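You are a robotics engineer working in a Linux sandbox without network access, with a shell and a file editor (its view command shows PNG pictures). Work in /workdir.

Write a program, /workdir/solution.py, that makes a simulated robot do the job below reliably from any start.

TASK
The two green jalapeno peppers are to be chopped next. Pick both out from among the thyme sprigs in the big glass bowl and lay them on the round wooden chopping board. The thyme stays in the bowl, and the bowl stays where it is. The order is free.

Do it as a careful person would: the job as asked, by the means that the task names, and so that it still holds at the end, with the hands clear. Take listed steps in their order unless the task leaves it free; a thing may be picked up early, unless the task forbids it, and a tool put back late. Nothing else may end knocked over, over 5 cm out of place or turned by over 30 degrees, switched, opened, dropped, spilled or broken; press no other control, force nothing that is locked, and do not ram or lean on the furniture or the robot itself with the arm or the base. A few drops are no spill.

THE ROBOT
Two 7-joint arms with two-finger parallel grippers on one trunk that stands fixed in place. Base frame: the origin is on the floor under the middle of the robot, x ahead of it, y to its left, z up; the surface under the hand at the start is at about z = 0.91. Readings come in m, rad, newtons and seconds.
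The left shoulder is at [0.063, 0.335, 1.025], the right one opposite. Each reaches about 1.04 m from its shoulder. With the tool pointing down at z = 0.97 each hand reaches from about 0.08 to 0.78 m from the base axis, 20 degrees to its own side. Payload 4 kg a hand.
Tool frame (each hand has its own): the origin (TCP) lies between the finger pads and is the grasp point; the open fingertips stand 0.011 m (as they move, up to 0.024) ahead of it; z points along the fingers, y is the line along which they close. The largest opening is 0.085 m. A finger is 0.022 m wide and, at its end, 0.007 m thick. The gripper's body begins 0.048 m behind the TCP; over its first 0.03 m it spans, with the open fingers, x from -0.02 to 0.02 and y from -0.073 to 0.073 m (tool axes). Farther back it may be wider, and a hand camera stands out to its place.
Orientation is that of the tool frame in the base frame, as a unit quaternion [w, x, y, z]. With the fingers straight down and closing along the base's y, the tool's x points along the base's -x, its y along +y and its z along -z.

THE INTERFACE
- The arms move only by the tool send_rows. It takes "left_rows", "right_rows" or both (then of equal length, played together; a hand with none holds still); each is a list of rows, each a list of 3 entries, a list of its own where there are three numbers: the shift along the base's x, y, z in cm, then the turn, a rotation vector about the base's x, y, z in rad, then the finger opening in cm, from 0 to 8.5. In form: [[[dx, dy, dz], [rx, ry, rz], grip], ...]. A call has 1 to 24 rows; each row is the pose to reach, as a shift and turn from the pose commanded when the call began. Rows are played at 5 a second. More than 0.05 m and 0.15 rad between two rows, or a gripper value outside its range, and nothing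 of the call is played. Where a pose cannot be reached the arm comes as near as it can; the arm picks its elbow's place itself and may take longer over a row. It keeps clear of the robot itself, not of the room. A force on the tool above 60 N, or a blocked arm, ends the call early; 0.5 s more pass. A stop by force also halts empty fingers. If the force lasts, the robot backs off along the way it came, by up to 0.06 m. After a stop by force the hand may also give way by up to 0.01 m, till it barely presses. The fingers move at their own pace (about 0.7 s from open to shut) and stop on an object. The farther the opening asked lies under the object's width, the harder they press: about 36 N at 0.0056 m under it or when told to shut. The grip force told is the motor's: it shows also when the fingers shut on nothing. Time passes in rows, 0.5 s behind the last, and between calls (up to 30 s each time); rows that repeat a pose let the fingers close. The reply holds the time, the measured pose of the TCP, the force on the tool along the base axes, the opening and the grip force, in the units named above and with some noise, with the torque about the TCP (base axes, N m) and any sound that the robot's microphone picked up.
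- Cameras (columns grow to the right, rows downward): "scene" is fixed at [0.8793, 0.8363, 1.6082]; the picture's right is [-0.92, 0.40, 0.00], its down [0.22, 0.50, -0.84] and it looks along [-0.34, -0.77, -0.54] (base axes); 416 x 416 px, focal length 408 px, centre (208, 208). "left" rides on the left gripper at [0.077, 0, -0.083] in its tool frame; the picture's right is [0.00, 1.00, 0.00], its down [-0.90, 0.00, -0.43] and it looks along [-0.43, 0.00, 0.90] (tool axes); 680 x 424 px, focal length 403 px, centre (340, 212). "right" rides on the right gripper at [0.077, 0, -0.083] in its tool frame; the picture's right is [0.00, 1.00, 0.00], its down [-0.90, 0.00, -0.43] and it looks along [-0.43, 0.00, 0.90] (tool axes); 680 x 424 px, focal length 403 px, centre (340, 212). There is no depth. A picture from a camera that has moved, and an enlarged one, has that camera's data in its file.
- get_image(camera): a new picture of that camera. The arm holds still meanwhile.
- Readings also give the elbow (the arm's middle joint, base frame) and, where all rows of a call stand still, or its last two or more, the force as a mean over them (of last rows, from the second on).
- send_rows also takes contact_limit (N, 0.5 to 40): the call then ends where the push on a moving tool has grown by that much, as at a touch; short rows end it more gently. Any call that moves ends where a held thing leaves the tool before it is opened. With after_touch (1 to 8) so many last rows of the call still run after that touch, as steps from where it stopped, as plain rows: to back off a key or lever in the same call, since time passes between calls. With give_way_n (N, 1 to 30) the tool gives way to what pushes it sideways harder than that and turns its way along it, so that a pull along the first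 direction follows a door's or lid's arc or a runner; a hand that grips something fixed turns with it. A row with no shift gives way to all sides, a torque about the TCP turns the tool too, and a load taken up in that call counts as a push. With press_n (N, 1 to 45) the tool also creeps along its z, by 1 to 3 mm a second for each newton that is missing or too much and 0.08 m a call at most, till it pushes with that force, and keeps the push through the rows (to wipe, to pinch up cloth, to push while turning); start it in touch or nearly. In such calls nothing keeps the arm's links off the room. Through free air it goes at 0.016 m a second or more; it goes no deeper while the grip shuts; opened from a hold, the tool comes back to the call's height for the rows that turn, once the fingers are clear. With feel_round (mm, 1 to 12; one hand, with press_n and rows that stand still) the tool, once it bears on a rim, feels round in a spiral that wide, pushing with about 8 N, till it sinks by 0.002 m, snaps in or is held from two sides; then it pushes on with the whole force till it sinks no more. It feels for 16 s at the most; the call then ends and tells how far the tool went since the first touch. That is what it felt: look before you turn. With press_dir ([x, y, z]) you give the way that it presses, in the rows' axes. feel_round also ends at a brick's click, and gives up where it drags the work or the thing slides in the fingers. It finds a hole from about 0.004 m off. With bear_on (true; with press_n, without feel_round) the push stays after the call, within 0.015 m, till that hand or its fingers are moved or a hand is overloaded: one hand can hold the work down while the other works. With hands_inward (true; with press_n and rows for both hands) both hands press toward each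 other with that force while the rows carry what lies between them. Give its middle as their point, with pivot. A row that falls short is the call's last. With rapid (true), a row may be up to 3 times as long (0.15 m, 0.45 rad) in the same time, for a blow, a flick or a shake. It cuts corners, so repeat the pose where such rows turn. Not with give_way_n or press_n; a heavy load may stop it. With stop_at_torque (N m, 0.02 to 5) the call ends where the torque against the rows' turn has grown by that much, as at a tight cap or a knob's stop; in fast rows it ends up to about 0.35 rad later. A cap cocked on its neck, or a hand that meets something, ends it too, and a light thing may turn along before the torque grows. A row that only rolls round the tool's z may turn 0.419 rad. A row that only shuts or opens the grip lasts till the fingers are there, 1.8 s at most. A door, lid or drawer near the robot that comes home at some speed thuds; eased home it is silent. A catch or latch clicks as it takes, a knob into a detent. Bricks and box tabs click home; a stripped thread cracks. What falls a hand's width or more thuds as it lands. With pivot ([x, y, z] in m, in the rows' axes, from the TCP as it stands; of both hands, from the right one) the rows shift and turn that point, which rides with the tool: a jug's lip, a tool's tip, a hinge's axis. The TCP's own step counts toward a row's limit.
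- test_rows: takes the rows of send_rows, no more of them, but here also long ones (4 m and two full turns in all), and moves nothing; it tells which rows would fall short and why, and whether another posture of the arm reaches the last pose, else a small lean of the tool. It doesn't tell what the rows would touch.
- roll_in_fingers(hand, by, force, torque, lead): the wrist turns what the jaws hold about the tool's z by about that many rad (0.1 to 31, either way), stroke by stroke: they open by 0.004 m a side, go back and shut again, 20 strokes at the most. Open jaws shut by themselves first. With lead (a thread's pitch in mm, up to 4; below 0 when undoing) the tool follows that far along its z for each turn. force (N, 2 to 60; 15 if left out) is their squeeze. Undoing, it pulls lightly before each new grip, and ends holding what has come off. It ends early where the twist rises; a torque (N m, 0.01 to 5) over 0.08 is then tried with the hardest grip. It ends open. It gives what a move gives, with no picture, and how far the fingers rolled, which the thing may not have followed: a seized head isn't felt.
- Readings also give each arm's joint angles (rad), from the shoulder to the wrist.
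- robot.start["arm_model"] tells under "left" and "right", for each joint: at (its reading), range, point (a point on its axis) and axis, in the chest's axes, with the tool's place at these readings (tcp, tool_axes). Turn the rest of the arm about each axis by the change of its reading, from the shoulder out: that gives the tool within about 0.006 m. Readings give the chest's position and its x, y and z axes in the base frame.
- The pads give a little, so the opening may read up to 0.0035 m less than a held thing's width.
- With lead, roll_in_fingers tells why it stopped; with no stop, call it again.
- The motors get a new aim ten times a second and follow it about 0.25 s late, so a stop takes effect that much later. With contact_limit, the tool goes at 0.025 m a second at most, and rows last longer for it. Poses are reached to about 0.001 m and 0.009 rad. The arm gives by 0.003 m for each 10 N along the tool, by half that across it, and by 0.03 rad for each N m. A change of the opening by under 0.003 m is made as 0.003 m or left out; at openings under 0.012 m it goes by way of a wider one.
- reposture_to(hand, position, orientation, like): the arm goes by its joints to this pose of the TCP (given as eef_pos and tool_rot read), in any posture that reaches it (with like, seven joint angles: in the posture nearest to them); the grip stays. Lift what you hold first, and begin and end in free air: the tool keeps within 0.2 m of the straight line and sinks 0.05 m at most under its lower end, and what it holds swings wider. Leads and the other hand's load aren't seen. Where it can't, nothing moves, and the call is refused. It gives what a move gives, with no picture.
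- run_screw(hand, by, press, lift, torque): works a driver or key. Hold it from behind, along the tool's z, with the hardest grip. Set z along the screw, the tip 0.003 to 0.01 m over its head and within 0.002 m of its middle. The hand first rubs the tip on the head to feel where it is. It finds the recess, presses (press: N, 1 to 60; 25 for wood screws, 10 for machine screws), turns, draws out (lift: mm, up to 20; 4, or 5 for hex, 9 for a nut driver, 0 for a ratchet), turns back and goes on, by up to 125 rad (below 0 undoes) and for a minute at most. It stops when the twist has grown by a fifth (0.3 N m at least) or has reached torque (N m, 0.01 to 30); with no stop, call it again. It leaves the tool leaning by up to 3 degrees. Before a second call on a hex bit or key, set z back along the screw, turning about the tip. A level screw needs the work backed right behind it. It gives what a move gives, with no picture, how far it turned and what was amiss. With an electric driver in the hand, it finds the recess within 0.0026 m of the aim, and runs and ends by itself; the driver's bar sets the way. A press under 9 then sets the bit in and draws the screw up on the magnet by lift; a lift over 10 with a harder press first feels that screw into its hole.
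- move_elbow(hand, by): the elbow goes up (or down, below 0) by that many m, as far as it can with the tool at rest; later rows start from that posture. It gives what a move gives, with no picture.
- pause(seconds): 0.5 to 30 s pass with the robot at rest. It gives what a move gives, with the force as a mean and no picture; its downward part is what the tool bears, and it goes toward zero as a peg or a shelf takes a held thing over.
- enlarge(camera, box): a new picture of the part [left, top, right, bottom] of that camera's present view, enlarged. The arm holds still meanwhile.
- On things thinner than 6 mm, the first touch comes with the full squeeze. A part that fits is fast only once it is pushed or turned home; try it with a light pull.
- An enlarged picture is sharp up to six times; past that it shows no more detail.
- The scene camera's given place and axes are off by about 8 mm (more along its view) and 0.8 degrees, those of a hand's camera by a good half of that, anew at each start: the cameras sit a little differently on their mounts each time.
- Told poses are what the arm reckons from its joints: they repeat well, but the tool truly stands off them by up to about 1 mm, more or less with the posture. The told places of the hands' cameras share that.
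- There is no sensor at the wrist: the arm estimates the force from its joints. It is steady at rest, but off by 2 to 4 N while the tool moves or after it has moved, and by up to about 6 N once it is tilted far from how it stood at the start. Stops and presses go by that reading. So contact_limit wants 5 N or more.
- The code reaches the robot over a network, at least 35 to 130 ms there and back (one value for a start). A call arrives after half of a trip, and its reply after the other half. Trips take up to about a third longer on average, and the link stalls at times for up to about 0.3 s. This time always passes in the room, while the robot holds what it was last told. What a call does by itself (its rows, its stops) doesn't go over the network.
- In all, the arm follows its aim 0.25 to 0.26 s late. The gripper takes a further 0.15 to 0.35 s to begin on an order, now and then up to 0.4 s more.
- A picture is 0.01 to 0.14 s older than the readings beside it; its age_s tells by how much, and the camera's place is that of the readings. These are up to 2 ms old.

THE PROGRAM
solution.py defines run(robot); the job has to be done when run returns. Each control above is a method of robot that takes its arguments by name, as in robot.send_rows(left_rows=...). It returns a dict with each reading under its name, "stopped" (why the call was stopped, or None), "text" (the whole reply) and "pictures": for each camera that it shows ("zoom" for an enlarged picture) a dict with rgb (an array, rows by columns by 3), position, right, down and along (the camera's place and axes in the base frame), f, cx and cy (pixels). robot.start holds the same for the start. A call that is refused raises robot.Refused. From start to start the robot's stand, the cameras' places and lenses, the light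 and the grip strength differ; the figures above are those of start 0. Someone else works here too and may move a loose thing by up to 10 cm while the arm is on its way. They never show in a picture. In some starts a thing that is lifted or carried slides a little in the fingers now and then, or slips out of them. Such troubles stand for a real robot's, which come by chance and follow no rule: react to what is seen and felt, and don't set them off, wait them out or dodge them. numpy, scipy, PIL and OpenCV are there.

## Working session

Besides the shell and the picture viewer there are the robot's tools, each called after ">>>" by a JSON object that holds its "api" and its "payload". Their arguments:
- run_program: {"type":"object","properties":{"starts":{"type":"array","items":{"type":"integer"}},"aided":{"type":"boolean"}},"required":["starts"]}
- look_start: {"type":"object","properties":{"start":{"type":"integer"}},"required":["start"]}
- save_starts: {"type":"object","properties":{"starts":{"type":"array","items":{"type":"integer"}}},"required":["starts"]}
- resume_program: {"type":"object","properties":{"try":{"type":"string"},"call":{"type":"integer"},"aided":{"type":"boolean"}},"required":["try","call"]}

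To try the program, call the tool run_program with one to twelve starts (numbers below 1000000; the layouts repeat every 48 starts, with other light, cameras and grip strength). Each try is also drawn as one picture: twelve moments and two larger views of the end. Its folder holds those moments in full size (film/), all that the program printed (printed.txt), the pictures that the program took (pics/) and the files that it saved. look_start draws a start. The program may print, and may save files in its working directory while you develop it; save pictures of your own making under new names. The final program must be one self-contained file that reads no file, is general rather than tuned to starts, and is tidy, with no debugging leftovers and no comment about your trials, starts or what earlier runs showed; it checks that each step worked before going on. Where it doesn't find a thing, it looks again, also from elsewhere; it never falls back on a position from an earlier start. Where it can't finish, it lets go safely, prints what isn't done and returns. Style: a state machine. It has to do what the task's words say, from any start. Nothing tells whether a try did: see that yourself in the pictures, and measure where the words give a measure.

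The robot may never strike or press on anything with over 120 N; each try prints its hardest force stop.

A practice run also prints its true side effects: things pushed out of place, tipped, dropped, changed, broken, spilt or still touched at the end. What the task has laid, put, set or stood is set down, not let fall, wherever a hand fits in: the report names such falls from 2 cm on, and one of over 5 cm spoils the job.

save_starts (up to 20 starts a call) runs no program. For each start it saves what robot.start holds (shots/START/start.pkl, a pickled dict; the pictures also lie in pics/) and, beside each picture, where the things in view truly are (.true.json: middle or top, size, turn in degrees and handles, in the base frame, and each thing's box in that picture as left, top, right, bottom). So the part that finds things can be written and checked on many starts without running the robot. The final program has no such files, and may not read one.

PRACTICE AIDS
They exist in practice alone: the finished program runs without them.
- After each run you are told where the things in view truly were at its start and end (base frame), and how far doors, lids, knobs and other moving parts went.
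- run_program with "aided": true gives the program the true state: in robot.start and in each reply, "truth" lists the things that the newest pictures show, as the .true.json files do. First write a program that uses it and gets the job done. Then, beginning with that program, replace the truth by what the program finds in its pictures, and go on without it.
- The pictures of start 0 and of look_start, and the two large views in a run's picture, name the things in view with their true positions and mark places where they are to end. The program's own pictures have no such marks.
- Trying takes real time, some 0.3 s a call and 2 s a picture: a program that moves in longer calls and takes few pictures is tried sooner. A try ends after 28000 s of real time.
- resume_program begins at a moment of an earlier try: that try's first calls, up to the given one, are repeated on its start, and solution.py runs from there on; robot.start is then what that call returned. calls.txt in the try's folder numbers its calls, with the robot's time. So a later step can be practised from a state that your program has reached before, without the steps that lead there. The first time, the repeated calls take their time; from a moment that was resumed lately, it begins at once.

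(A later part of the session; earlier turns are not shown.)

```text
truly, at the end (base frame, m): jalapeno pepper middle [0.608, 0.106, 0.953], turned -55.0 degrees; round chopping board middle [0.636, 0.25, 0.925], turned -155.0 degrees; jalapeno pepper middle [0.68, 0.137, 0.953], turned -5.0 degrees; peeled onion middle [0.522, 0.163, 0.966], turned -89.0 degrees; garlic chip middle [0.606, 0.166, 0.942], turned -72.0 degrees; green onion trimming middle [0.46, 0.056, 0.912], turned -55.0 degrees; glass mixing bowl middle [0.739, -0.098, 0.96], turned -90.0 degrees; thyme sprig middle [0.754, -0.05, 0.932], turned 4.0 degrees; dishwasher start button middle [0.392, 0.02, 0.771], slid to -0.0 (shut 0.0, open 0.002); thyme sprig middle [0.769, -0.065, 0.942], turned 1.0 degrees; dishwasher program dial middle [0.383, 0.3, 0.777], turned to 0.0 degrees (shut 0.0, open 240.0); thyme sprig middle [0.768, -0.07, 0.93], turned 1.0 degrees; thyme sprig middle [0.776, -0.081, 0.943], turned -4.0 degrees; thyme sprig middle [0.773, -0.102, 0.943], turned -15.0 degrees; thyme sprig middle [0.777, -0.089, 0.932], turned -4.0 degrees
truly, parts that move: dishwasher start button slides from 0 (shut) to 2 (open) mm: -0 at the start, -0 to -0 on the way, -0 at the end; dishwasher program dial turns from 0 (shut) to 240 (open) degrees: 0 at the start, 0 to 0 on the way, 0 at the end
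4, 1.039], -77.0), ([0.68, 0.137, 0.953], -5.0)] {'right hand out of reach, approached as far as the arm can': 'row 3 (row 3: joint 4 at its end (1 is at the shoulder); short by 0.01 m and 0.0 rad)'}
pic high None None F None w None None None [([0.743, -0.134, 1.039], -77.0), ([0.68, 0.137, 0.953], -5.0)] {}
carry 57.4 [0.5944, 0.0898, 1.061] F [1.6, -0.8, 0.2] w 0.0276 7.6 None [([0.591, 0.098, 1.047], -54.0), ([0.68, 0.137, 0.953], -5.0)] {}
pic over None None F None w None None None [([0.591, 0.099, 1.048], -54.0), ([0.68, 0.137, 0.953], -5.0)] {}
lower 58.7 [0.6033, 0.099, 0.9881] F [0.7, 0.4, -0.1] w 0.0276 7.4 None [([0.6, 0.107, 0.974], -54.0), ([0.68, 0.137, 0.953], -5.0)] {}
set 60.9 [0.6042, 0.099, 0.9759] F [0.3, -0.4, -0.8] w 0.0276 7.4 stopped in row 8 (right hand): the force on the tool changed by as much as was asked; the commanded pose now lies on the row's line, as far along as the tool got [([0.601, 0.107, 0.962], -54.0), ([0.68, 0.137, 0.953], -5.0)] {'stopped in row 8 (right hand)': "the force on the tool changed by as much as was asked; the commanded pose now lies on the row's line, as far along as the tool got"}
pic set None None F None w None None None [([0.601, 0.107, 0.963], -54.0), ([0.68, 0.137, 0.953], -5.0)] {}
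grip 4.2 62.5 [0.6042, 0.099, 0.9763] F [0.5, -0.4, -0.4] w 0.0423 0.1 None [([0.608, 0.106, 0.953], -55.0), ([0.68, 0.137, 0.953], -5.0)] {}
up 64.2 [0.594, 0.0904, 1.0663] F [1.3, 0.6, -0.3] w 0.0423 0.0 None [([0.608, 0.106, 0.953], -55.0), ([0.68, 0.137, 0.953], -5.0)] {}
pic left None None F None w None None None [([0.608, 0.106, 0.953], -55.0), ([0.68, 0.137, 0.953], -5.0)] {}
bowlA 67.5 [0.6872, -0.0518, 1.152] F [-1.2, 1.2, 1.0] w 0.0851 0.1 None [([0.608, 0.106, 0.953], -55.0), ([0.68, 0.137, 0.953], -5.0)] {}
pic bowlA None None F None w None None None [([0.608, 0.106, 0.953], -55.0), ([0.68, 0.137, 0.953], -5.0)] {}
bowlB 69.1 [0.6859, -0.1568, 1.0923] F [-1.8, 2.4, -1.4] w 0.0851 0.2 None [([0.608, 0.106, 0.953], -55.0), ([0.68, 0.137, 0.953], -5.0)] {}
pic bowlB None None F None w None None None [([0.608, 0.106, 0.953], -55.0), ([0.68, 0.137, 0.953], -5.0)] {}
end 72.0 [0.5562, 0.1502, 1.2143] F [-0.7, 2.3, -0.1] w 0.0851 0.2 None [([0.608, 0.106, 0.953], -55.0), ([0.68, 0.137, 0.953], -5.0)] {}
pic end None None F None w None None None [([0.608, 0.106, 0.953], -55.0), ([0.68, 0.137, 0.953], -5.0)] {}
pic end None None F None w None None None [([0.608, 0.106, 0.953], -55.0), ([0.68, 0.137, 0.953], -5.0)] {}

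start 3: the program crashed; ended at 11 s after 14 calls; force stops 0; side effects: none; picture: runs/004_start3/film.png
truly, at the start (base frame, m): jalapeno pepper middle [0.707, -0.18, 0.931], turned -78.0 degrees; round chopping board middle [0.586, 0.2, 0.925], turned -155.0 degrees; jalapeno pepper middle [0.651, -0.179, 0.93], turned -19.0 degrees; peeled onion middle [0.472, 0.113, 0.966], turned -89.0 degrees; green onion trimming middle [0.41, 0.006, 0.912], turned -55.0 degrees; garlic chip middle [0.556, 0.116, 0.942], turned -72.0 degrees; onion peel middle [0.522, -0.491, 0.965], turned 88.0 degrees; onion peel middle [0.505, -0.468, 0.958], turned -18.0 degrees; onion peel middle [0.49, -0.461, 0.93], turned -90.0 degrees; onion peel middle [0.512, -0.473, 0.938], turned -49.0 degrees; onion peel middle [0.519, -0.498, 0.93], turned 6.0 degrees; scrap tub middle [0.525, -0.465, 0.952], turned -90.0 degrees; onion peel middle [0.543, -0.487, 0.949], turned 20.0 degrees; onion peel middle [0.52, -0.459, 0.934], turned -17.0 degrees; onion peel middle [0.554, -0.471, 0.933], turned -86.0 degrees; dishwasher program dial middle [0.333, 0.25, 0.777], turned to 0.0 degrees (shut 0.0, open 240.0)
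truly, at the end (base frame, m): jalapeno pepper middle [0.707, -0.18, 0.931], turned -78.0 degrees; round chopping board middle [0.586, 0.2, 0.925], turned -155.0 degrees; jalapeno pepper middle [0.651, -0.179, 0.93], turned -19.0 degrees; onion peel middle [0.505, -0.468, 0.958], turned -18.0 degrees; onion peel middle [0.522, -0.491, 0.965], turned 88.0 degrees; peeled onion middle [0.472, 0.113, 0.966], turned -89.0 degrees; scrap tub middle [0.525, -0.465, 0.952], turned -90.0 degrees; onion peel middle [0.49, -0.461, 0.93], turned -90.0 degrees; onion peel middle [0.512, -0.473, 0.938], turned -49.0 degrees; onion peel middle [0.52, -0.459, 0.934], turned -17.0 degrees; onion peel middle [0.543, -0.487, 0.949], turned 20.0 degrees; green onion trimming middle [0.513, -0.446, 0.916], turned -10.0 degrees; onion peel middle [0.519, -0.498, 0.93], turned 6.0 degrees; onion peel middle [0.554, -0.471, 0.933], turned -86.0 degrees; green onion trimming middle [0.552, -0.46, 0.916], turned -80.0 degrees; lid middle [0.72, -0.46, 1.191], turned -170.0 degrees
truly, parts that move: dishwasher program dial turns from 0 (shut) to 240 (open) degrees: 0 at the start, 0 to 0 on the way, 0 at the end
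2.6] w 0.0852 0.1 None [([0.707, -0.18, 0.931], -78.0), ([0.651, -0.179, 0.93], -19.0)] {'right hand out of reach, approached as far as the arm can': 'row 1 (row 1: joint 6, 7 at its end (1 is at the shoulder); short by 0.019 m and 0.122 rad)'}
pic bowlB None None F None w None None None [([0.707, -0.18, 0.931], -78.0), ([0.651, -0.179, 0.93], -19.0)] {}
tilt 0.16 d 0.012966228733893222
hover 8.9 [0.4205, -0.3806, 1.1875] F [1.3, -2.0, 2.4] w 0.046 0.1 None [([0.707, -0.18, 0.931], -78.0), ([0.651, -0.179, 0.93], -19.0)] {'right hand out of reach, approached as far as the arm can': 'row 1 (row 1: joint 6, 7 at its end (1 is at the shoulder); short by 0.018 m and 0.14 rad)'}
pic hover None None F None w None None None [([0.707, -0.18, 0.931], -78.0), ([0.651, -0.179, 0.93], -19.0)] {}
near 9.9 [0.4203, -0.3806, 1.1864] F [0.1, 0.3, 1.7] w 0.046 0.0 None [([0.707, -0.18, 0.931], -78.0), ([0.651, -0.179, 0.93], -19.0)] {'right hand out of reach, approached as far as the arm can': 'row 1 (row 1: joint 6, 7 at its end (1 is at the shoulder); short by 0.02 m and 0.14 rad)'}
pic near None None F None w None None None [([0.707, -0.18, 0.931], -78.0), ([0.651, -0.179, 0.93], -19.0)] {}
down 10.9 [0.4208, -0.3804, 1.185] F [0.6, -1.3, 1.5] w 0.0464 0.0 None [([0.707, -0.18, 0.931], -78.0), ([0.651, -0.179, 0.93], -19.0)] {'right hand out of reach, approached as far as the arm can': 'row 1 (row 1: joint 6, 7 at its end (1 is at the shoulder); short by 0.021 m and 0.14 rad)'}
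pic down None None F None w None None None [([0.707, -0.18, 0.931], -78.0), ([0.651, -0.179, 0.93], -19.0)] {}
Traceback (most recent call last):
  File "solution.py", line 17, in run
    try: go(robot,log)
         ~~^^^^^^^^^^^
  File "solution.py", line 66, in go
    move('touch',g-[0,0,0.01],R,4.6,step=0.001,contact_limit=5);move('back',g,R,4.6)
    ~~~~^^^^^^^^^^^^^^^^^^^^^^^^^^^^^^^^^^^^^^^^^^^^^^^^^^^^^^^
  File "solution.py", line 28, in move
    r=robot.send_rows(right_rows=[[list(d*100*i/n),list(w*i/n),g] for i in range(1,n+1)],**k)
Refused: the rows must be a list of 1 to 24 entries

start 4: the program ran to its end; ended at 68 s after 64 calls; force stops 0; side effects: none; picture: runs/004_start4/film.png
truly, at the start (base frame, m): jalapeno pepper middle [0.757, -0.18, 0.931], turned -78.0 degrees; round chopping board middle [0.636, 0.2, 0.925], turned -155.0 degrees; jalapeno pepper middle [0.701, -0.179, 0.93], turned -19.0 degrees; peeled onion middle [0.522, 0.113, 0.966], turned -89.0 degrees; green onion trimming middle [0.46, 0.006, 0.912], turned -55.0 degrees; garlic chip middle [0.606, 0.116, 0.942], turned -72.0 degrees; dishwasher program dial middle [0.383, 0.25, 0.777], turned to 0.0 degrees (shut 0.0, open 240.0); dishwasher start button middle [0.392, -0.03, 0.771], slid to -0.0 (shut 0.0, open 0.002); dishwasher power button middle [0.392, 0.31, 0.771], slid to -0.0 (shut 0.0, open 0.002); onion peel middle [0.555, -0.468, 0.958], turned -18.0 degrees; onion peel middle [0.54, -0.461, 0.93], turned -90.0 degrees; green onion trimming middle [0.563, -0.446, 0.916], turned -10.0 degrees; onion peel middle [0.57, -0.459, 0.934], turned -17.0 degrees; glass mixing bowl middle [0.739, -0.148, 0.96], turned -90.0 degrees; scrap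 tub middle [0.575, -0.465, 0.952], turned -90.0 degrees
truly, at the end (base frame, m): jalapeno pepper middle [0.601, 0.059, 0.952], turned -58.0 degrees; round chopping board middle [0.636, 0.2, 0.925], turned -155.0 degrees; jalapeno pepper middle [0.682, 0.089, 0.952], turned 5.0 degrees; peeled onion middle [0.522, 0.113, 0.966], turned -89.0 degrees; garlic chip middle [0.606, 0.116, 0.942], turned -72.0 degrees; green onion trimming middle [0.46, 0.006, 0.912], turned -55.0 degrees; dishwasher program dial middle [0.383, 0.25, 0.777], turned to 0.0 degrees (shut 0.0, open 240.0); glass mixing bowl middle [0.739, -0.148, 0.96], turned -90.0 degrees; thyme sprig middle [0.754, -0.1, 0.932], turned 4.0 degrees; thyme sprig middle [0.769, -0.115, 0.942], turned 1.0 degrees; dishwasher power button middle [0.392, 0.31, 0.771], slid to -0.0 (shut 0.0, open 0.002); thyme sprig middle [0.768, -0.12, 0.93], turned 1.0 degrees; dishwasher start button middle [0.392, -0.03, 0.771], slid to -0.0 (shut 0.0, open 0.002); thyme sprig middle [0.776, -0.131, 0.943], turned -4.0 degrees; thyme sprig middle [0.773, -0.152, 0.943], turned -15.0 degrees; thyme sprig middle [0.777, -0.139, 0.932], turned -4.0 degrees
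truly, parts that move: dishwasher program dial turns from 0 (shut) to 240 (open) degrees: 0 at the start, 0 to 0 on the way, 0 at the end; dishwasher start button slides from 0 (shut) to 2 (open) mm: -0 at the start, -0 to -0 on the way, -0 at the end; dishwasher power button slides from 0 (shut) to 2 (open) mm: -0 at the start, -0 to -0 on the way, -0 at the end
1.019], -77.0), ([0.682, 0.089, 0.952], 5.0)] {'right hand out of reach, approached as far as the arm can': 'row 2 (row 2: joint 4 at its end (1 is at the shoulder); short by 0.005 m and 0.0 rad)'}
pic high None None F None w None None None [([0.749, -0.181, 1.019], -77.0), ([0.682, 0.089, 0.952], 5.0)] {}
carry 52.1 [0.5964, 0.0427, 1.0602] F [1.5, 1.1, -0.4] w 0.0265 6.4 None [([0.592, 0.052, 1.046], -58.0), ([0.682, 0.089, 0.952], 5.0)] {}
pic over None None F None w None None None [([0.592, 0.052, 1.046], -58.0), ([0.682, 0.089, 0.952], 5.0)] {}
lower 53.4 [0.604, 0.0486, 0.9863] F [0.4, 0.9, 0.6] w 0.0265 6.4 None [([0.6, 0.058, 0.973], -58.0), ([0.682, 0.089, 0.952], 5.0)] {}
set 56.7 [0.6057, 0.0499, 0.9663] F [0.2, -0.6, -0.3] w 0.0265 6.3 stopped in row 14 (right hand): the force on the tool changed by as much as was asked; the commanded pose now lies on the row's line, as far along as the tool got [([0.602, 0.059, 0.952], -59.0), ([0.682, 0.089, 0.952], 5.0)] {'stopped in row 14 (right hand)': "the force on the tool changed by as much as was asked; the commanded pose now lies on the row's line, as far along as the tool got"}
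pic set None None F None w None None None [([0.602, 0.059, 0.952], -59.0), ([0.682, 0.089, 0.952], 5.0)] {}
grip 4.2 58.2 [0.6058, 0.05, 0.9663] F [0.5, -0.1, -0.8] w 0.0425 0.1 None [([0.601, 0.059, 0.952], -58.0), ([0.682, 0.089, 0.952], 5.0)] {}
up 59.9 [0.5959, 0.0434, 1.0658] F [-0.3, 1.6, -0.8] w 0.0425 0.2 None [([0.601, 0.059, 0.952], -58.0), ([0.682, 0.089, 0.952], 5.0)] {}
pic left None None F None w None None None [([0.601, 0.059, 0.952], -58.0), ([0.682, 0.089, 0.952], 5.0)] {}
bowlA 63.4 [0.6875, -0.1003, 1.1527] F [-0.9, 2.5, -0.3] w 0.0848 0.0 None [([0.601, 0.059, 0.952], -58.0), ([0.682, 0.089, 0.952], 5.0)] {}
pic bowlA None None F None w None None None [([0.601, 0.059, 0.952], -58.0), ([0.682, 0.089, 0.952], 5.0)] {}
bowlB 64.8 [0.685, -0.2041, 1.0915] F [0.9, 2.8, -0.2] w 0.0848 0.0 None [([0.601, 0.059, 0.952], -58.0), ([0.682, 0.089, 0.952], 5.0)] {}
pic bowlB None None F None w None None None [([0.601, 0.059, 0.952], -58.0), ([0.682, 0.089, 0.952], 5.0)] {}
end 67.7 [0.5502, 0.0971, 1.2176] F [2.0, 1.8, 0.2] w 0.0848 0.1 None [([0.601, 0.059, 0.952], -58.0), ([0.682, 0.089, 0.952], 5.0)] {}
pic end None None F None w None None None [([0.601, 0.059, 0.952], -58.0), ([0.682, 0.089, 0.952], 5.0)] {}
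pic end None None F None w None None None [([0.601, 0.059, 0.952], -58.0), ([0.682, 0.089, 0.952], 5.0)] {}

start 5: the program ran to its end; ended at 69 s after 64 calls; force stops 0; side effects: none; picture: runs/004_start5/film.png
truly, at the start (base frame, m): jalapeno pepper middle [0.757, -0.23, 0.931], turned -78.0 degrees; round chopping board middle [0.636, 0.15, 0.925], turned -155.0 degrees; jalapeno pepper middle [0.701, -0.229, 0.93], turned -19.0 degrees; peeled onion middle [0.522, 0.063, 0.966], turned -89.0 degrees; green onion trimming middle [0.46, -0.044, 0.912], turned -55.0 degrees; garlic chip middle [0.606, 0.066, 0.942], turned -72.0 degrees; dishwasher program dial middle [0.383, 0.2, 0.777], turned to 0.0 degrees (shut 0.0, open 240.0)
truly, at the end (base frame, m): jalapeno pepper middle [0.601, 0.007, 0.952], turned -52.0 degrees; round chopping board middle [0.636, 0.15, 0.925], turned -155.0 degrees; jalapeno pepper middle [0.682, -0.032, 0.952], turned -25.0 degrees; peeled onion middle [0.522, 0.063, 0.966], turned -89.0 degrees; garlic chip middle [0.606, 0.066, 0.942], turned -72.0 degrees; green onion trimming middle [0.46, -0.044, 0.912], turned -55.0 degrees; glass mixing bowl middle [0.739, -0.198, 0.96], turned -90.0 degrees; thyme sprig middle [0.754, -0.15, 0.932], turned 4.0 degrees; thyme sprig middle [0.769, -0.165, 0.942], turned 1.0 degrees; dishwasher program dial middle [0.383, 0.2, 0.777], turned to 0.0 degrees (shut 0.0, open 240.0); thyme sprig middle [0.768, -0.17, 0.93], turned 1.0 degrees; thyme sprig middle [0.776, -0.182, 0.943], turned -3.0 degrees; thyme sprig middle [0.773, -0.203, 0.943], turned -15.0 degrees; thyme sprig middle [0.777, -0.189, 0.932], turned -4.0 degrees
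truly, parts that move: dishwasher program dial turns from 0 (shut) to 240 (open) degrees: 0 at the start, 0 to 0 on the way, 0 at the end; dishwasher start button slides from 0 (shut) to 2 (open) mm: -0 at the start, -0 to -0 on the way, -0 at the end
nd out of reach, approached as far as the arm can': 'row 3 (row 3: joint 4 at its end (1 is at the shoulder); short by 0.022 m and 0.0 rad)'}
pic high None None F None w None None None [([0.748, -0.231, 1.027], -76.0), ([0.682, -0.032, 0.952], -25.0)] {}
carry 52.7 [0.5971, -0.0053, 1.0609] F [0.9, 0.7, -1.5] w 0.0274 8.0 None [([0.594, 0.002, 1.049], -52.0), ([0.682, -0.032, 0.952], -25.0)] {}
pic over None None F None w None None None [([0.593, 0.002, 1.048], -52.0), ([0.682, -0.032, 0.952], -25.0)] {}
lower 54.1 [0.6047, -0.0008, 0.9856] F [-0.5, -0.3, 0.0] w 0.0274 8.3 None [([0.601, 0.006, 0.974], -52.0), ([0.682, -0.032, 0.952], -25.0)] {}
set 57.6 [0.6056, 0.0001, 0.9643] F [0.8, 1.1, 0.0] w 0.0266 8.3 stopped in row 14 (right hand): the force on the tool changed by as much as was asked; the commanded pose now lies on the row's line, as far along as the tool got [([0.602, 0.007, 0.953], -52.0), ([0.682, -0.032, 0.952], -25.0)] {'stopped in row 14 (right hand)': "the force on the tool changed by as much as was asked; the commanded pose now lies on the row's line, as far along as the tool got"}
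pic set None None F None w None None None [([0.602, 0.007, 0.953], -52.0), ([0.682, -0.032, 0.952], -25.0)] {}
grip 4.2 59.2 [0.6056, 0.0001, 0.9644] F [0.9, 1.2, -0.5] w 0.0421 0.1 None [([0.601, 0.007, 0.952], -52.0), ([0.682, -0.032, 0.952], -25.0)] {}
up 61.0 [0.5973, -0.0055, 1.0645] F [-0.2, 2.3, -0.5] w 0.0421 0.2 None [([0.601, 0.007, 0.952], -52.0), ([0.682, -0.032, 0.952], -25.0)] {}
pic left None None F None w None None None [([0.601, 0.007, 0.952], -52.0), ([0.682, -0.032, 0.952], -25.0)] {}
bowlA 64.8 [0.6859, -0.1473, 1.1531] F [-1.1, 2.9, 0.5] w 0.0853 0.1 None [([0.601, 0.007, 0.952], -52.0), ([0.682, -0.032, 0.952], -25.0)] {}
pic bowlA None None F None w None None None [([0.601, 0.007, 0.952], -52.0), ([0.682, -0.032, 0.952], -25.0)] {}
bowlB 66.2 [0.685, -0.2524, 1.0915] F [0.5, 3.6, -2.4] w 0.0853 0.0 None [([0.601, 0.007, 0.952], -52.0), ([0.682, -0.032, 0.952], -25.0)] {}
pic bowlB None None F None w None None None [([0.601, 0.007, 0.952], -52.0), ([0.682, -0.032, 0.952], -25.0)] {}
end 69.1 [0.5491, 0.0488, 1.2171] F [-0.9, 1.0, -0.5] w 0.0853 0.0 None [([0.601, 0.007, 0.952], -52.0), ([0.682, -0.032, 0.952], -25.0)] {}
pic end None None F None w None None None [([0.601, 0.007, 0.952], -52.0), ([0.682, -0.032, 0.952], -25.0)] {}
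pic end None None F None w None None None [([0.601, 0.007, 0.952], -52.0), ([0.682, -0.032, 0.952], -25.0)] {}

start 6: the program ran to its end; ended at 67 s after 64 calls; force stops 0; side effects: none; picture: runs/004_start6/film.png
truly, at the start (base frame, m): jalapeno pepper middle [0.807, -0.18, 0.931], turned -78.0 degrees; round chopping board middle [0.686, 0.2, 0.925], turned -155.0 degrees; jalapeno pepper middle [0.751, -0.179, 0.93], turned -19.0 degrees; peeled onion middle [0.572, 0.113, 0.966], turned -89.0 degrees; green onion trimming middle [0.51, 0.006, 0.912], turned -55.0 degrees; garlic chip middle [0.656, 0.116, 0.942], turned -72.0 degrees; dishwasher program dial middle [0.433, 0.25, 0.777], turned to 0.0 degrees (shut 0.0, open 240.0); dishwasher start button middle [0.442, -0.03, 0.771], slid to -0.0 (shut 0.0, open 0.002); dishwasher power button middle [0.442, 0.31, 0.771], slid to -0.0 (shut 0.0, open 0.002)
truly, at the end (base frame, m): jalapeno pepper middle [0.653, 0.06, 0.953], turned -59.0 degrees; round chopping board middle [0.686, 0.2, 0.925], turned -155.0 degrees; jalapeno pepper middle [0.734, 0.093, 0.953], turned 1.0 degrees; peeled onion middle [0.572, 0.113, 0.966], turned -89.0 degrees; garlic chip middle [0.656, 0.116, 0.942], turned -72.0 degrees; green onion trimming middle [0.51, 0.006, 0.912], turned -55.0 degrees; thyme sprig middle [0.804, -0.1, 0.932], turned 4.0 degrees; glass mixing bowl middle [0.789, -0.148, 0.96], turned -90.0 degrees; dishwasher program dial middle [0.433, 0.25, 0.777], turned to 0.0 degrees (shut 0.0, open 240.0); thyme sprig middle [0.819, -0.115, 0.942], turned 1.0 degrees; thyme sprig middle [0.817, -0.12, 0.93], turned 1.0 degrees; dishwasher start button middle [0.442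, -0.03, 0.771], slid to -0.0 (shut 0.0, open 0.002); thyme sprig middle [0.826, -0.132, 0.943], turned -3.0 degrees; thyme sprig middle [0.822, -0.152, 0.943], turned -15.0 degrees; thyme sprig middle [0.827, -0.139, 0.932], turned -4.0 degrees; dishwasher power button middle [0.442, 0.31, 0.771], slid to -0.0 (shut 0.0, open 0.002)
truly, parts that move: dishwasher program dial turns from 0 (shut) to 240 (open) degrees: 0 at the start, 0 to 0 on the way, 0 at the end; dishwasher start button slides from 0 (shut) to 2 (open) mm: -0 at the start, -0 to -0 on the way, -0 at the end; dishwasher power button slides from 0 (shut) to 2 (open) mm: -0 at the start, -0 to -0 on the way, -0 at the end
01, -0.182, 0.98], -80.0), ([0.734, 0.093, 0.953], 1.0)] {}
lift 49.0 [0.7791, -0.1937, 1.0619] F [-0.4, -0.7, -0.4] w 0.0272 8.8 None [([0.781, -0.185, 1.047], -79.0), ([0.734, 0.093, 0.953], 1.0)] {}
pic high None None F None w None None None [([0.781, -0.185, 1.047], -79.0), ([0.734, 0.093, 0.953], 1.0)] {}
carry 51.2 [0.6349, 0.0348, 1.062] F [-0.7, 1.3, -2.1] w 0.0272 8.4 None [([0.633, 0.044, 1.047], -58.0), ([0.734, 0.093, 0.953], 1.0)] {}
pic over None None F None w None None None [([0.633, 0.044, 1.046], -58.0), ([0.734, 0.093, 0.953], 1.0)] {}
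lower 52.7 [0.6507, 0.0474, 0.9893] F [-1.3, 0.8, -0.9] w 0.0272 9.1 None [([0.649, 0.057, 0.974], -58.0), ([0.734, 0.093, 0.953], 1.0)] {}
set 56.1 [0.6558, 0.0495, 0.9675] F [0.8, 0.7, 1.6] w 0.0272 9.1 stopped in row 14 (right hand): the force on the tool changed by as much as was asked; the commanded pose now lies on the row's line, as far along as the tool got [([0.654, 0.059, 0.953], -59.0), ([0.734, 0.093, 0.953], 1.0)] {'stopped in row 14 (right hand)': "the force on the tool changed by as much as was asked; the commanded pose now lies on the row's line, as far along as the tool got"}
pic set None None F None w None None None [([0.654, 0.059, 0.953], -59.0), ([0.734, 0.093, 0.953], 1.0)] {}
grip 4.2 57.7 [0.6551, 0.0507, 0.9679] F [1.0, 1.1, 1.1] w 0.042 0.1 None [([0.653, 0.06, 0.953], -59.0), ([0.734, 0.093, 0.953], 1.0)] {}
up 59.5 [0.6325, 0.0343, 1.0667] F [-0.9, 0.7, -0.6] w 0.042 0.1 None [([0.653, 0.059, 0.952], -59.0), ([0.734, 0.093, 0.953], 1.0)] {}
pic left None None F None w None None None [([0.653, 0.06, 0.953], -59.0), ([0.734, 0.093, 0.953], 1.0)] {}
bowlA 62.9 [0.7367, -0.0993, 1.1505] F [-1.2, 1.6, -0.8] w 0.0852 0.1 None [([0.653, 0.06, 0.953], -59.0), ([0.734, 0.093, 0.953], 1.0)] {}
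pic bowlA None None F None w None None None [([0.653, 0.06, 0.953], -59.0), ([0.734, 0.093, 0.953], 1.0)] {}
bowlB 64.3 [0.7351, -0.2047, 1.0935] F [-0.6, -1.1, -1.0] w 0.0852 0.0 None [([0.653, 0.06, 0.953], -59.0), ([0.734, 0.093, 0.953], 1.0)] {}
pic bowlB None None F None w None None None [([0.653, 0.06, 0.953], -59.0), ([0.734, 0.093, 0.953], 1.0)] {}
end 67.1 [0.6062, 0.1044, 1.2135] F [0.9, 0.9, -0.7] w 0.0852 0.1 None [([0.653, 0.06, 0.953], -59.0), ([0.734, 0.093, 0.953], 1.0)] {}
pic end None None F None w None None None [([0.653, 0.06, 0.953], -59.0), ([0.734, 0.093, 0.953], 1.0)] {}
pic end None None F None w None None None [([0.653, 0.06, 0.953], -59.0), ([0.734, 0.093, 0.953], 1.0)] {}

start 7: the program ran to its end; ended at 70 s after 64 calls; force stops 0; side effects: none; picture: runs/004_start7/film.png
truly, at the start (base frame, m): jalapeno pepper middle [0.757, -0.13, 0.931], turned -78.0 degrees; round chopping board middle [0.636, 0.25, 0.925], turned -155.0 degrees; jalapeno pepper middle [0.701, -0.129, 0.93], turned -19.0 degrees; peeled onion middle [0.522, 0.163, 0.966], turned -89.0 degrees; green onion trimming middle [0.46, 0.056, 0.912], turned -55.0 degrees; garlic chip middle [0.606, 0.166, 0.942], turned -72.0 degrees; onion peel middle [0.555, -0.418, 0.958], turned -18.0 degrees; onion peel middle [0.54, -0.411, 0.93], turned -90.0 degrees; dishwasher start button middle [0.392, 0.02, 0.771], slid to -0.0 (shut 0.0, open 0.002); green onion trimming middle [0.563, -0.396, 0.916], turned -10.0 degrees; onion peel middle [0.57, -0.409, 0.934], turned -17.0 degrees; scrap tub middle [0.575, -0.415, 0.952], turned -90.0 degrees; onion peel middle [0.562, -0.423, 0.938], turned -49.0 degrees; onion peel middle [0.572, -0.441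, 0.965], turned 88.0 degrees; glass mixing bowl middle [0.739, -0.098, 0.96], turned -90.0 degrees; dishwasher program dial middle [0.383, 0.3, 0.777], turned to 0.0 degrees (shut 0.0, open 240.0)
truly, at the end (base frame, m): jalapeno pepper middle [0.603, 0.108, 0.953], turned -55.0 degrees; round chopping board middle [0.636, 0.25, 0.925], turned -155.0 degrees; jalapeno pepper middle [0.685, 0.158, 0.953], turned -11.0 degrees; peeled onion middle [0.522, 0.163, 0.966], turned -89.0 degrees; garlic chip middle [0.606, 0.166, 0.942], turned -72.0 degrees; green onion trimming middle [0.46, 0.056, 0.912], turned -55.0 degrees; glass mixing bowl middle [0.739, -0.098, 0.96], turned -90.0 degrees; thyme sprig middle [0.754, -0.05, 0.932], turned 4.0 degrees; thyme sprig middle [0.769, -0.065, 0.942], turned 1.0 degrees; thyme sprig middle [0.768, -0.07, 0.93], turned 1.0 degrees; thyme sprig middle [0.776, -0.082, 0.943], turned -4.0 degrees; thyme sprig middle [0.774, -0.103, 0.943], turned -15.0 degrees; thyme sprig middle [0.777, -0.089, 0.932], turned -4.0 degrees; dishwasher program dial middle [0.383, 0.3, 0.777], turned to 0.0 degrees (shut 0.0, open 240.0)
truly, parts that move: dishwasher start button slides from 0 (shut) to 2 (open) mm: -0 at the start, -0 to -0 on the way, -0 at the end; dishwasher program dial turns from 0 (shut) to 240 (open) degrees: 0 at the start, 0 to 0 on the way, 0 at the end
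 -11.0)] {'right hand out of reach, approached as far as the arm can': 'row 3 (row 3: joint 4 at its end (1 is at the shoulder); short by 0.013 m and 0.0 rad)'}
pic high None None F None w None None None [([0.745, -0.135, 1.034], -77.0), ([0.685, 0.158, 0.953], -11.0)] {}
carry 54.4 [0.5933, 0.091, 1.0615] F [-0.6, 0.9, -0.6] w 0.0276 9.5 None [([0.59, 0.099, 1.048], -54.0), ([0.685, 0.158, 0.953], -11.0)] {}
pic over None None F None w None None None [([0.59, 0.099, 1.048], -54.0), ([0.685, 0.158, 0.953], -11.0)] {}
lower 55.9 [0.6031, 0.0973, 0.9873] F [-1.2, -0.1, -1.2] w 0.0276 9.6 None [([0.601, 0.105, 0.973], -54.0), ([0.685, 0.158, 0.953], -11.0)] {}
set 59.3 [0.6056, 0.1001, 0.9662] F [-1.1, 0.5, 0.5] w 0.0276 9.0 stopped in row 14 (right hand): the force on the tool changed by as much as was asked; the commanded pose now lies on the row's line, as far along as the tool got [([0.603, 0.108, 0.953], -55.0), ([0.685, 0.158, 0.953], -11.0)] {'stopped in row 14 (right hand)': "the force on the tool changed by as much as was asked; the commanded pose now lies on the row's line, as far along as the tool got"}
pic set None None F None w None None None [([0.603, 0.108, 0.953], -55.0), ([0.685, 0.158, 0.953], -11.0)] {}
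grip 4.2 60.9 [0.6056, 0.1001, 0.9661] F [-1.1, 0.5, -0.4] w 0.0424 0.1 None [([0.603, 0.108, 0.953], -55.0), ([0.685, 0.158, 0.953], -11.0)] {}
up 62.7 [0.594, 0.0895, 1.0655] F [-1.0, 0.1, -3.1] w 0.0424 0.1 None [([0.603, 0.108, 0.953], -55.0), ([0.685, 0.158, 0.953], -11.0)] {}
pic left None None F None w None None None [([0.603, 0.108, 0.953], -55.0), ([0.685, 0.158, 0.953], -11.0)] {}
bowlA 65.9 [0.6879, -0.0517, 1.1529] F [1.3, 1.7, -2.0] w 0.0848 0.1 None [([0.603, 0.108, 0.953], -55.0), ([0.685, 0.158, 0.953], -11.0)] {}
pic bowlA None None F None w None None None [([0.603, 0.108, 0.953], -55.0), ([0.685, 0.158, 0.953], -11.0)] {}
bowlB 67.3 [0.6847, -0.157, 1.0918] F [-1.0, 3.2, -1.6] w 0.0848 0.1 None [([0.603, 0.108, 0.953], -55.0), ([0.685, 0.158, 0.953], -11.0)] {}
pic bowlB None None F None w None None None [([0.603, 0.108, 0.953], -55.0), ([0.685, 0.158, 0.953], -11.0)] {}
end 70.2 [0.5563, 0.1508, 1.2153] F [0.6, 1.1, -1.9] w 0.0848 0.2 None [([0.603, 0.108, 0.953], -55.0), ([0.685, 0.158, 0.953], -11.0)] {}
pic end None None F None w None None None [([0.603, 0.108, 0.953], -55.0), ([0.685, 0.158, 0.953], -11.0)] {}
pic end None None F None w None None None [([0.603, 0.108, 0.953], -55.0), ([0.685, 0.158, 0.953], -11.0)] {}

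start 8: the program crashed; ended at 11 s after 14 calls; force stops 0; side effects: none; picture: runs/004_start8/film.png
truly, at the start (base frame, m): jalapeno pepper middle [0.707, -0.18, 0.931], turned -78.0 degrees; round chopping board middle [0.586, 0.2, 0.925], turned -155.0 degrees; jalapeno pepper middle [0.651, -0.179, 0.93], turned -19.0 degrees; peeled onion middle [0.472, 0.113, 0.966], turned -89.0 degrees; green onion trimming middle [0.41, 0.006, 0.912], turned -55.0 degrees; garlic chip middle [0.556, 0.116, 0.942], turned -72.0 degrees; onion peel middle [0.522, -0.491, 0.965], turned 88.0 degrees; onion peel middle [0.505, -0.468, 0.958], turned -18.0 degrees; onion peel middle [0.49, -0.461, 0.93], turned -90.0 degrees; onion peel middle [0.512, -0.473, 0.938], turned -49.0 degrees; onion peel middle [0.519, -0.498, 0.93], turned 6.0 degrees; scrap tub middle [0.525, -0.465, 0.952], turned -90.0 degrees; onion peel middle [0.543, -0.487, 0.949], turned 20.0 degrees; onion peel middle [0.52, -0.459, 0.934], turned -17.0 degrees; onion peel middle [0.554, -0.471, 0.933], turned -86.0 degrees; dishwasher program dial middle [0.333, 0.25, 0.777], turned to 0.0 degrees (shut 0.0, open 240.0)
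truly, at the end (base frame, m): jalapeno pepper middle [0.707, -0.18, 0.931], turned -78.0 degrees; round chopping board middle [0.586, 0.2, 0.925], turned -155.0 degrees; jalapeno pepper middle [0.651, -0.179, 0.93], turned -19.0 degrees; peeled onion middle [0.472, 0.113, 0.966], turned -89.0 degrees; onion peel middle [0.505, -0.468, 0.958], turned -18.0 degrees; onion peel middle [0.522, -0.491, 0.965], turned 88.0 degrees; green onion trimming middle [0.41, 0.006, 0.912], turned -55.0 degrees; scrap tub middle [0.525, -0.465, 0.952], turned -90.0 degrees; onion peel middle [0.49, -0.461, 0.93], turned -90.0 degrees; onion peel middle [0.512, -0.473, 0.938], turned -49.0 degrees; onion peel middle [0.52, -0.459, 0.934], turned -17.0 degrees; onion peel middle [0.543, -0.487, 0.949], turned 20.0 degrees; green onion trimming middle [0.513, -0.446, 0.916], turned -10.0 degrees; onion peel middle [0.519, -0.498, 0.93], turned 6.0 degrees; garlic chip middle [0.556, 0.116, 0.942], turned -72.0 degrees; onion peel middle [0.554, -0.471, 0.933], turned -86.0 degrees
truly, parts that move: dishwasher program dial turns from 0 (shut) to 240 (open) degrees: 0 at the start, 0 to 0 on the way, 0 at the end
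.0852 0.0 None [([0.707, -0.18, 0.931], -78.0), ([0.651, -0.179, 0.93], -19.0)] {'right hand out of reach, approached as far as the arm can': 'row 1 (row 1: joint 6, 7 at its end (1 is at the shoulder); short by 0.019 m and 0.122 rad)'}
pic bowlB None None F None w None None None [([0.707, -0.18, 0.931], -78.0), ([0.651, -0.179, 0.93], -19.0)] {}
tilt 0.16 d 0.012966228733893222
hover 8.6 [0.4209, -0.3795, 1.1842] F [-1.0, -0.6, -0.8] w 0.0465 0.1 None [([0.707, -0.18, 0.931], -78.0), ([0.651, -0.179, 0.93], -19.0)] {'right hand out of reach, approached as far as the arm can': 'row 1 (row 1: joint 6, 7 at its end (1 is at the shoulder); short by 0.018 m and 0.14 rad)'}
pic hover None None F None w None None None [([0.707, -0.18, 0.931], -78.0), ([0.651, -0.179, 0.93], -19.0)] {}
near 9.6 [0.4218, -0.3795, 1.1829] F [-1.1, -1.4, -1.2] w 0.0465 0.0 None [([0.707, -0.18, 0.931], -78.0), ([0.651, -0.179, 0.93], -19.0)] {'right hand out of reach, approached as far as the arm can': 'row 1 (row 1: joint 6, 7 at its end (1 is at the shoulder); short by 0.019 m and 0.14 rad)'}
pic near None None F None w None None None [([0.707, -0.18, 0.931], -78.0), ([0.651, -0.179, 0.93], -19.0)] {}
down 10.6 [0.4219, -0.3787, 1.1811] F [0.0, -0.1, 1.2] w 0.0465 0.1 None [([0.707, -0.18, 0.931], -78.0), ([0.651, -0.179, 0.93], -19.0)] {'right hand out of reach, approached as far as the arm can': 'row 1 (row 1: joint 6, 7 at its end (1 is at the shoulder); short by 0.02 m and 0.14 rad)'}
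pic down None None F None w None None None [([0.707, -0.18, 0.931], -78.0), ([0.651, -0.179, 0.93], -19.0)] {}
Traceback (most recent call last):
  File "solution.py", line 17, in run
    try: go(robot,log)
         ~~^^^^^^^^^^^
  File "solution.py", line 66, in go
    move('touch',g-[0,0,0.01],R,4.6,step=0.001,contact_limit=5);move('back',g,R,4.6)
    ~~~~^^^^^^^^^^^^^^^^^^^^^^^^^^^^^^^^^^^^^^^^^^^^^^^^^^^^^^^
  File "solution.py", line 28, in move
    r=robot.send_rows(right_rows=[[list(d*100*i/n),list(w*i/n),g] for i in range(1,n+1)],**k)
Refused: the rows must be a list of 1 to 24 entries

start 9: the program ran to its end; ended at 71 s after 64 calls; force stops 0; side effects: none; picture: runs/004_start9/film.png
truly, at the start (base frame, m): jalapeno pepper middle [0.757, -0.18, 0.931], turned -78.0 degrees; round chopping board middle [0.636, 0.2, 0.925], turned -155.0 degrees; jalapeno pepper middle [0.701, -0.179, 0.93], turned -19.0 degrees; peeled onion middle [0.522, 0.113, 0.966], turned -89.0 degrees; green onion trimming middle [0.46, 0.006, 0.912], turned -55.0 degrees; garlic chip middle [0.606, 0.116, 0.942], turned -72.0 degrees; dishwasher program dial middle [0.383, 0.25, 0.777], turned to 0.0 degrees (shut 0.0, open 240.0); dishwasher start button middle [0.392, -0.03, 0.771], slid to -0.0 (shut 0.0, open 0.002); dishwasher power button middle [0.392, 0.31, 0.771], slid to -0.0 (shut 0.0, open 0.002); onion peel middle [0.555, -0.468, 0.958], turned -18.0 degrees; onion peel middle [0.54, -0.461, 0.93], turned -90.0 degrees; green onion trimming middle [0.563, -0.446, 0.916], turned -10.0 degrees; glass mixing bowl middle [0.739, -0.148, 0.96], turned -90.0 degrees
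truly, at the end (base frame, m): jalapeno pepper middle [0.601, 0.057, 0.952], turned -55.0 degrees; round chopping board middle [0.636, 0.2, 0.925], turned -155.0 degrees; jalapeno pepper middle [0.68, 0.092, 0.953], turned 1.0 degrees; peeled onion middle [0.522, 0.113, 0.966], turned -89.0 degrees; garlic chip middle [0.606, 0.116, 0.942], turned -72.0 degrees; green onion trimming middle [0.46, 0.006, 0.912], turned -55.0 degrees; dishwasher program dial middle [0.383, 0.25, 0.777], turned to 0.0 degrees (shut 0.0, open 240.0); glass mixing bowl middle [0.739, -0.148, 0.96], turned -90.0 degrees; thyme sprig middle [0.754, -0.1, 0.932], turned 5.0 degrees; thyme sprig middle [0.769, -0.115, 0.942], turned 1.0 degrees; dishwasher start button middle [0.392, -0.03, 0.771], slid to -0.0 (shut 0.0, open 0.002); thyme sprig middle [0.768, -0.12, 0.93], turned 1.0 degrees; thyme sprig middle [0.776, -0.131, 0.943], turned -3.0 degrees; dishwasher power button middle [0.392, 0.31, 0.771], slid to -0.0 (shut 0.0, open 0.002); thyme sprig middle [0.772, -0.152, 0.943], turned -14.0 degrees; thyme sprig middle [0.777, -0.139, 0.932], turned -4.0 degrees
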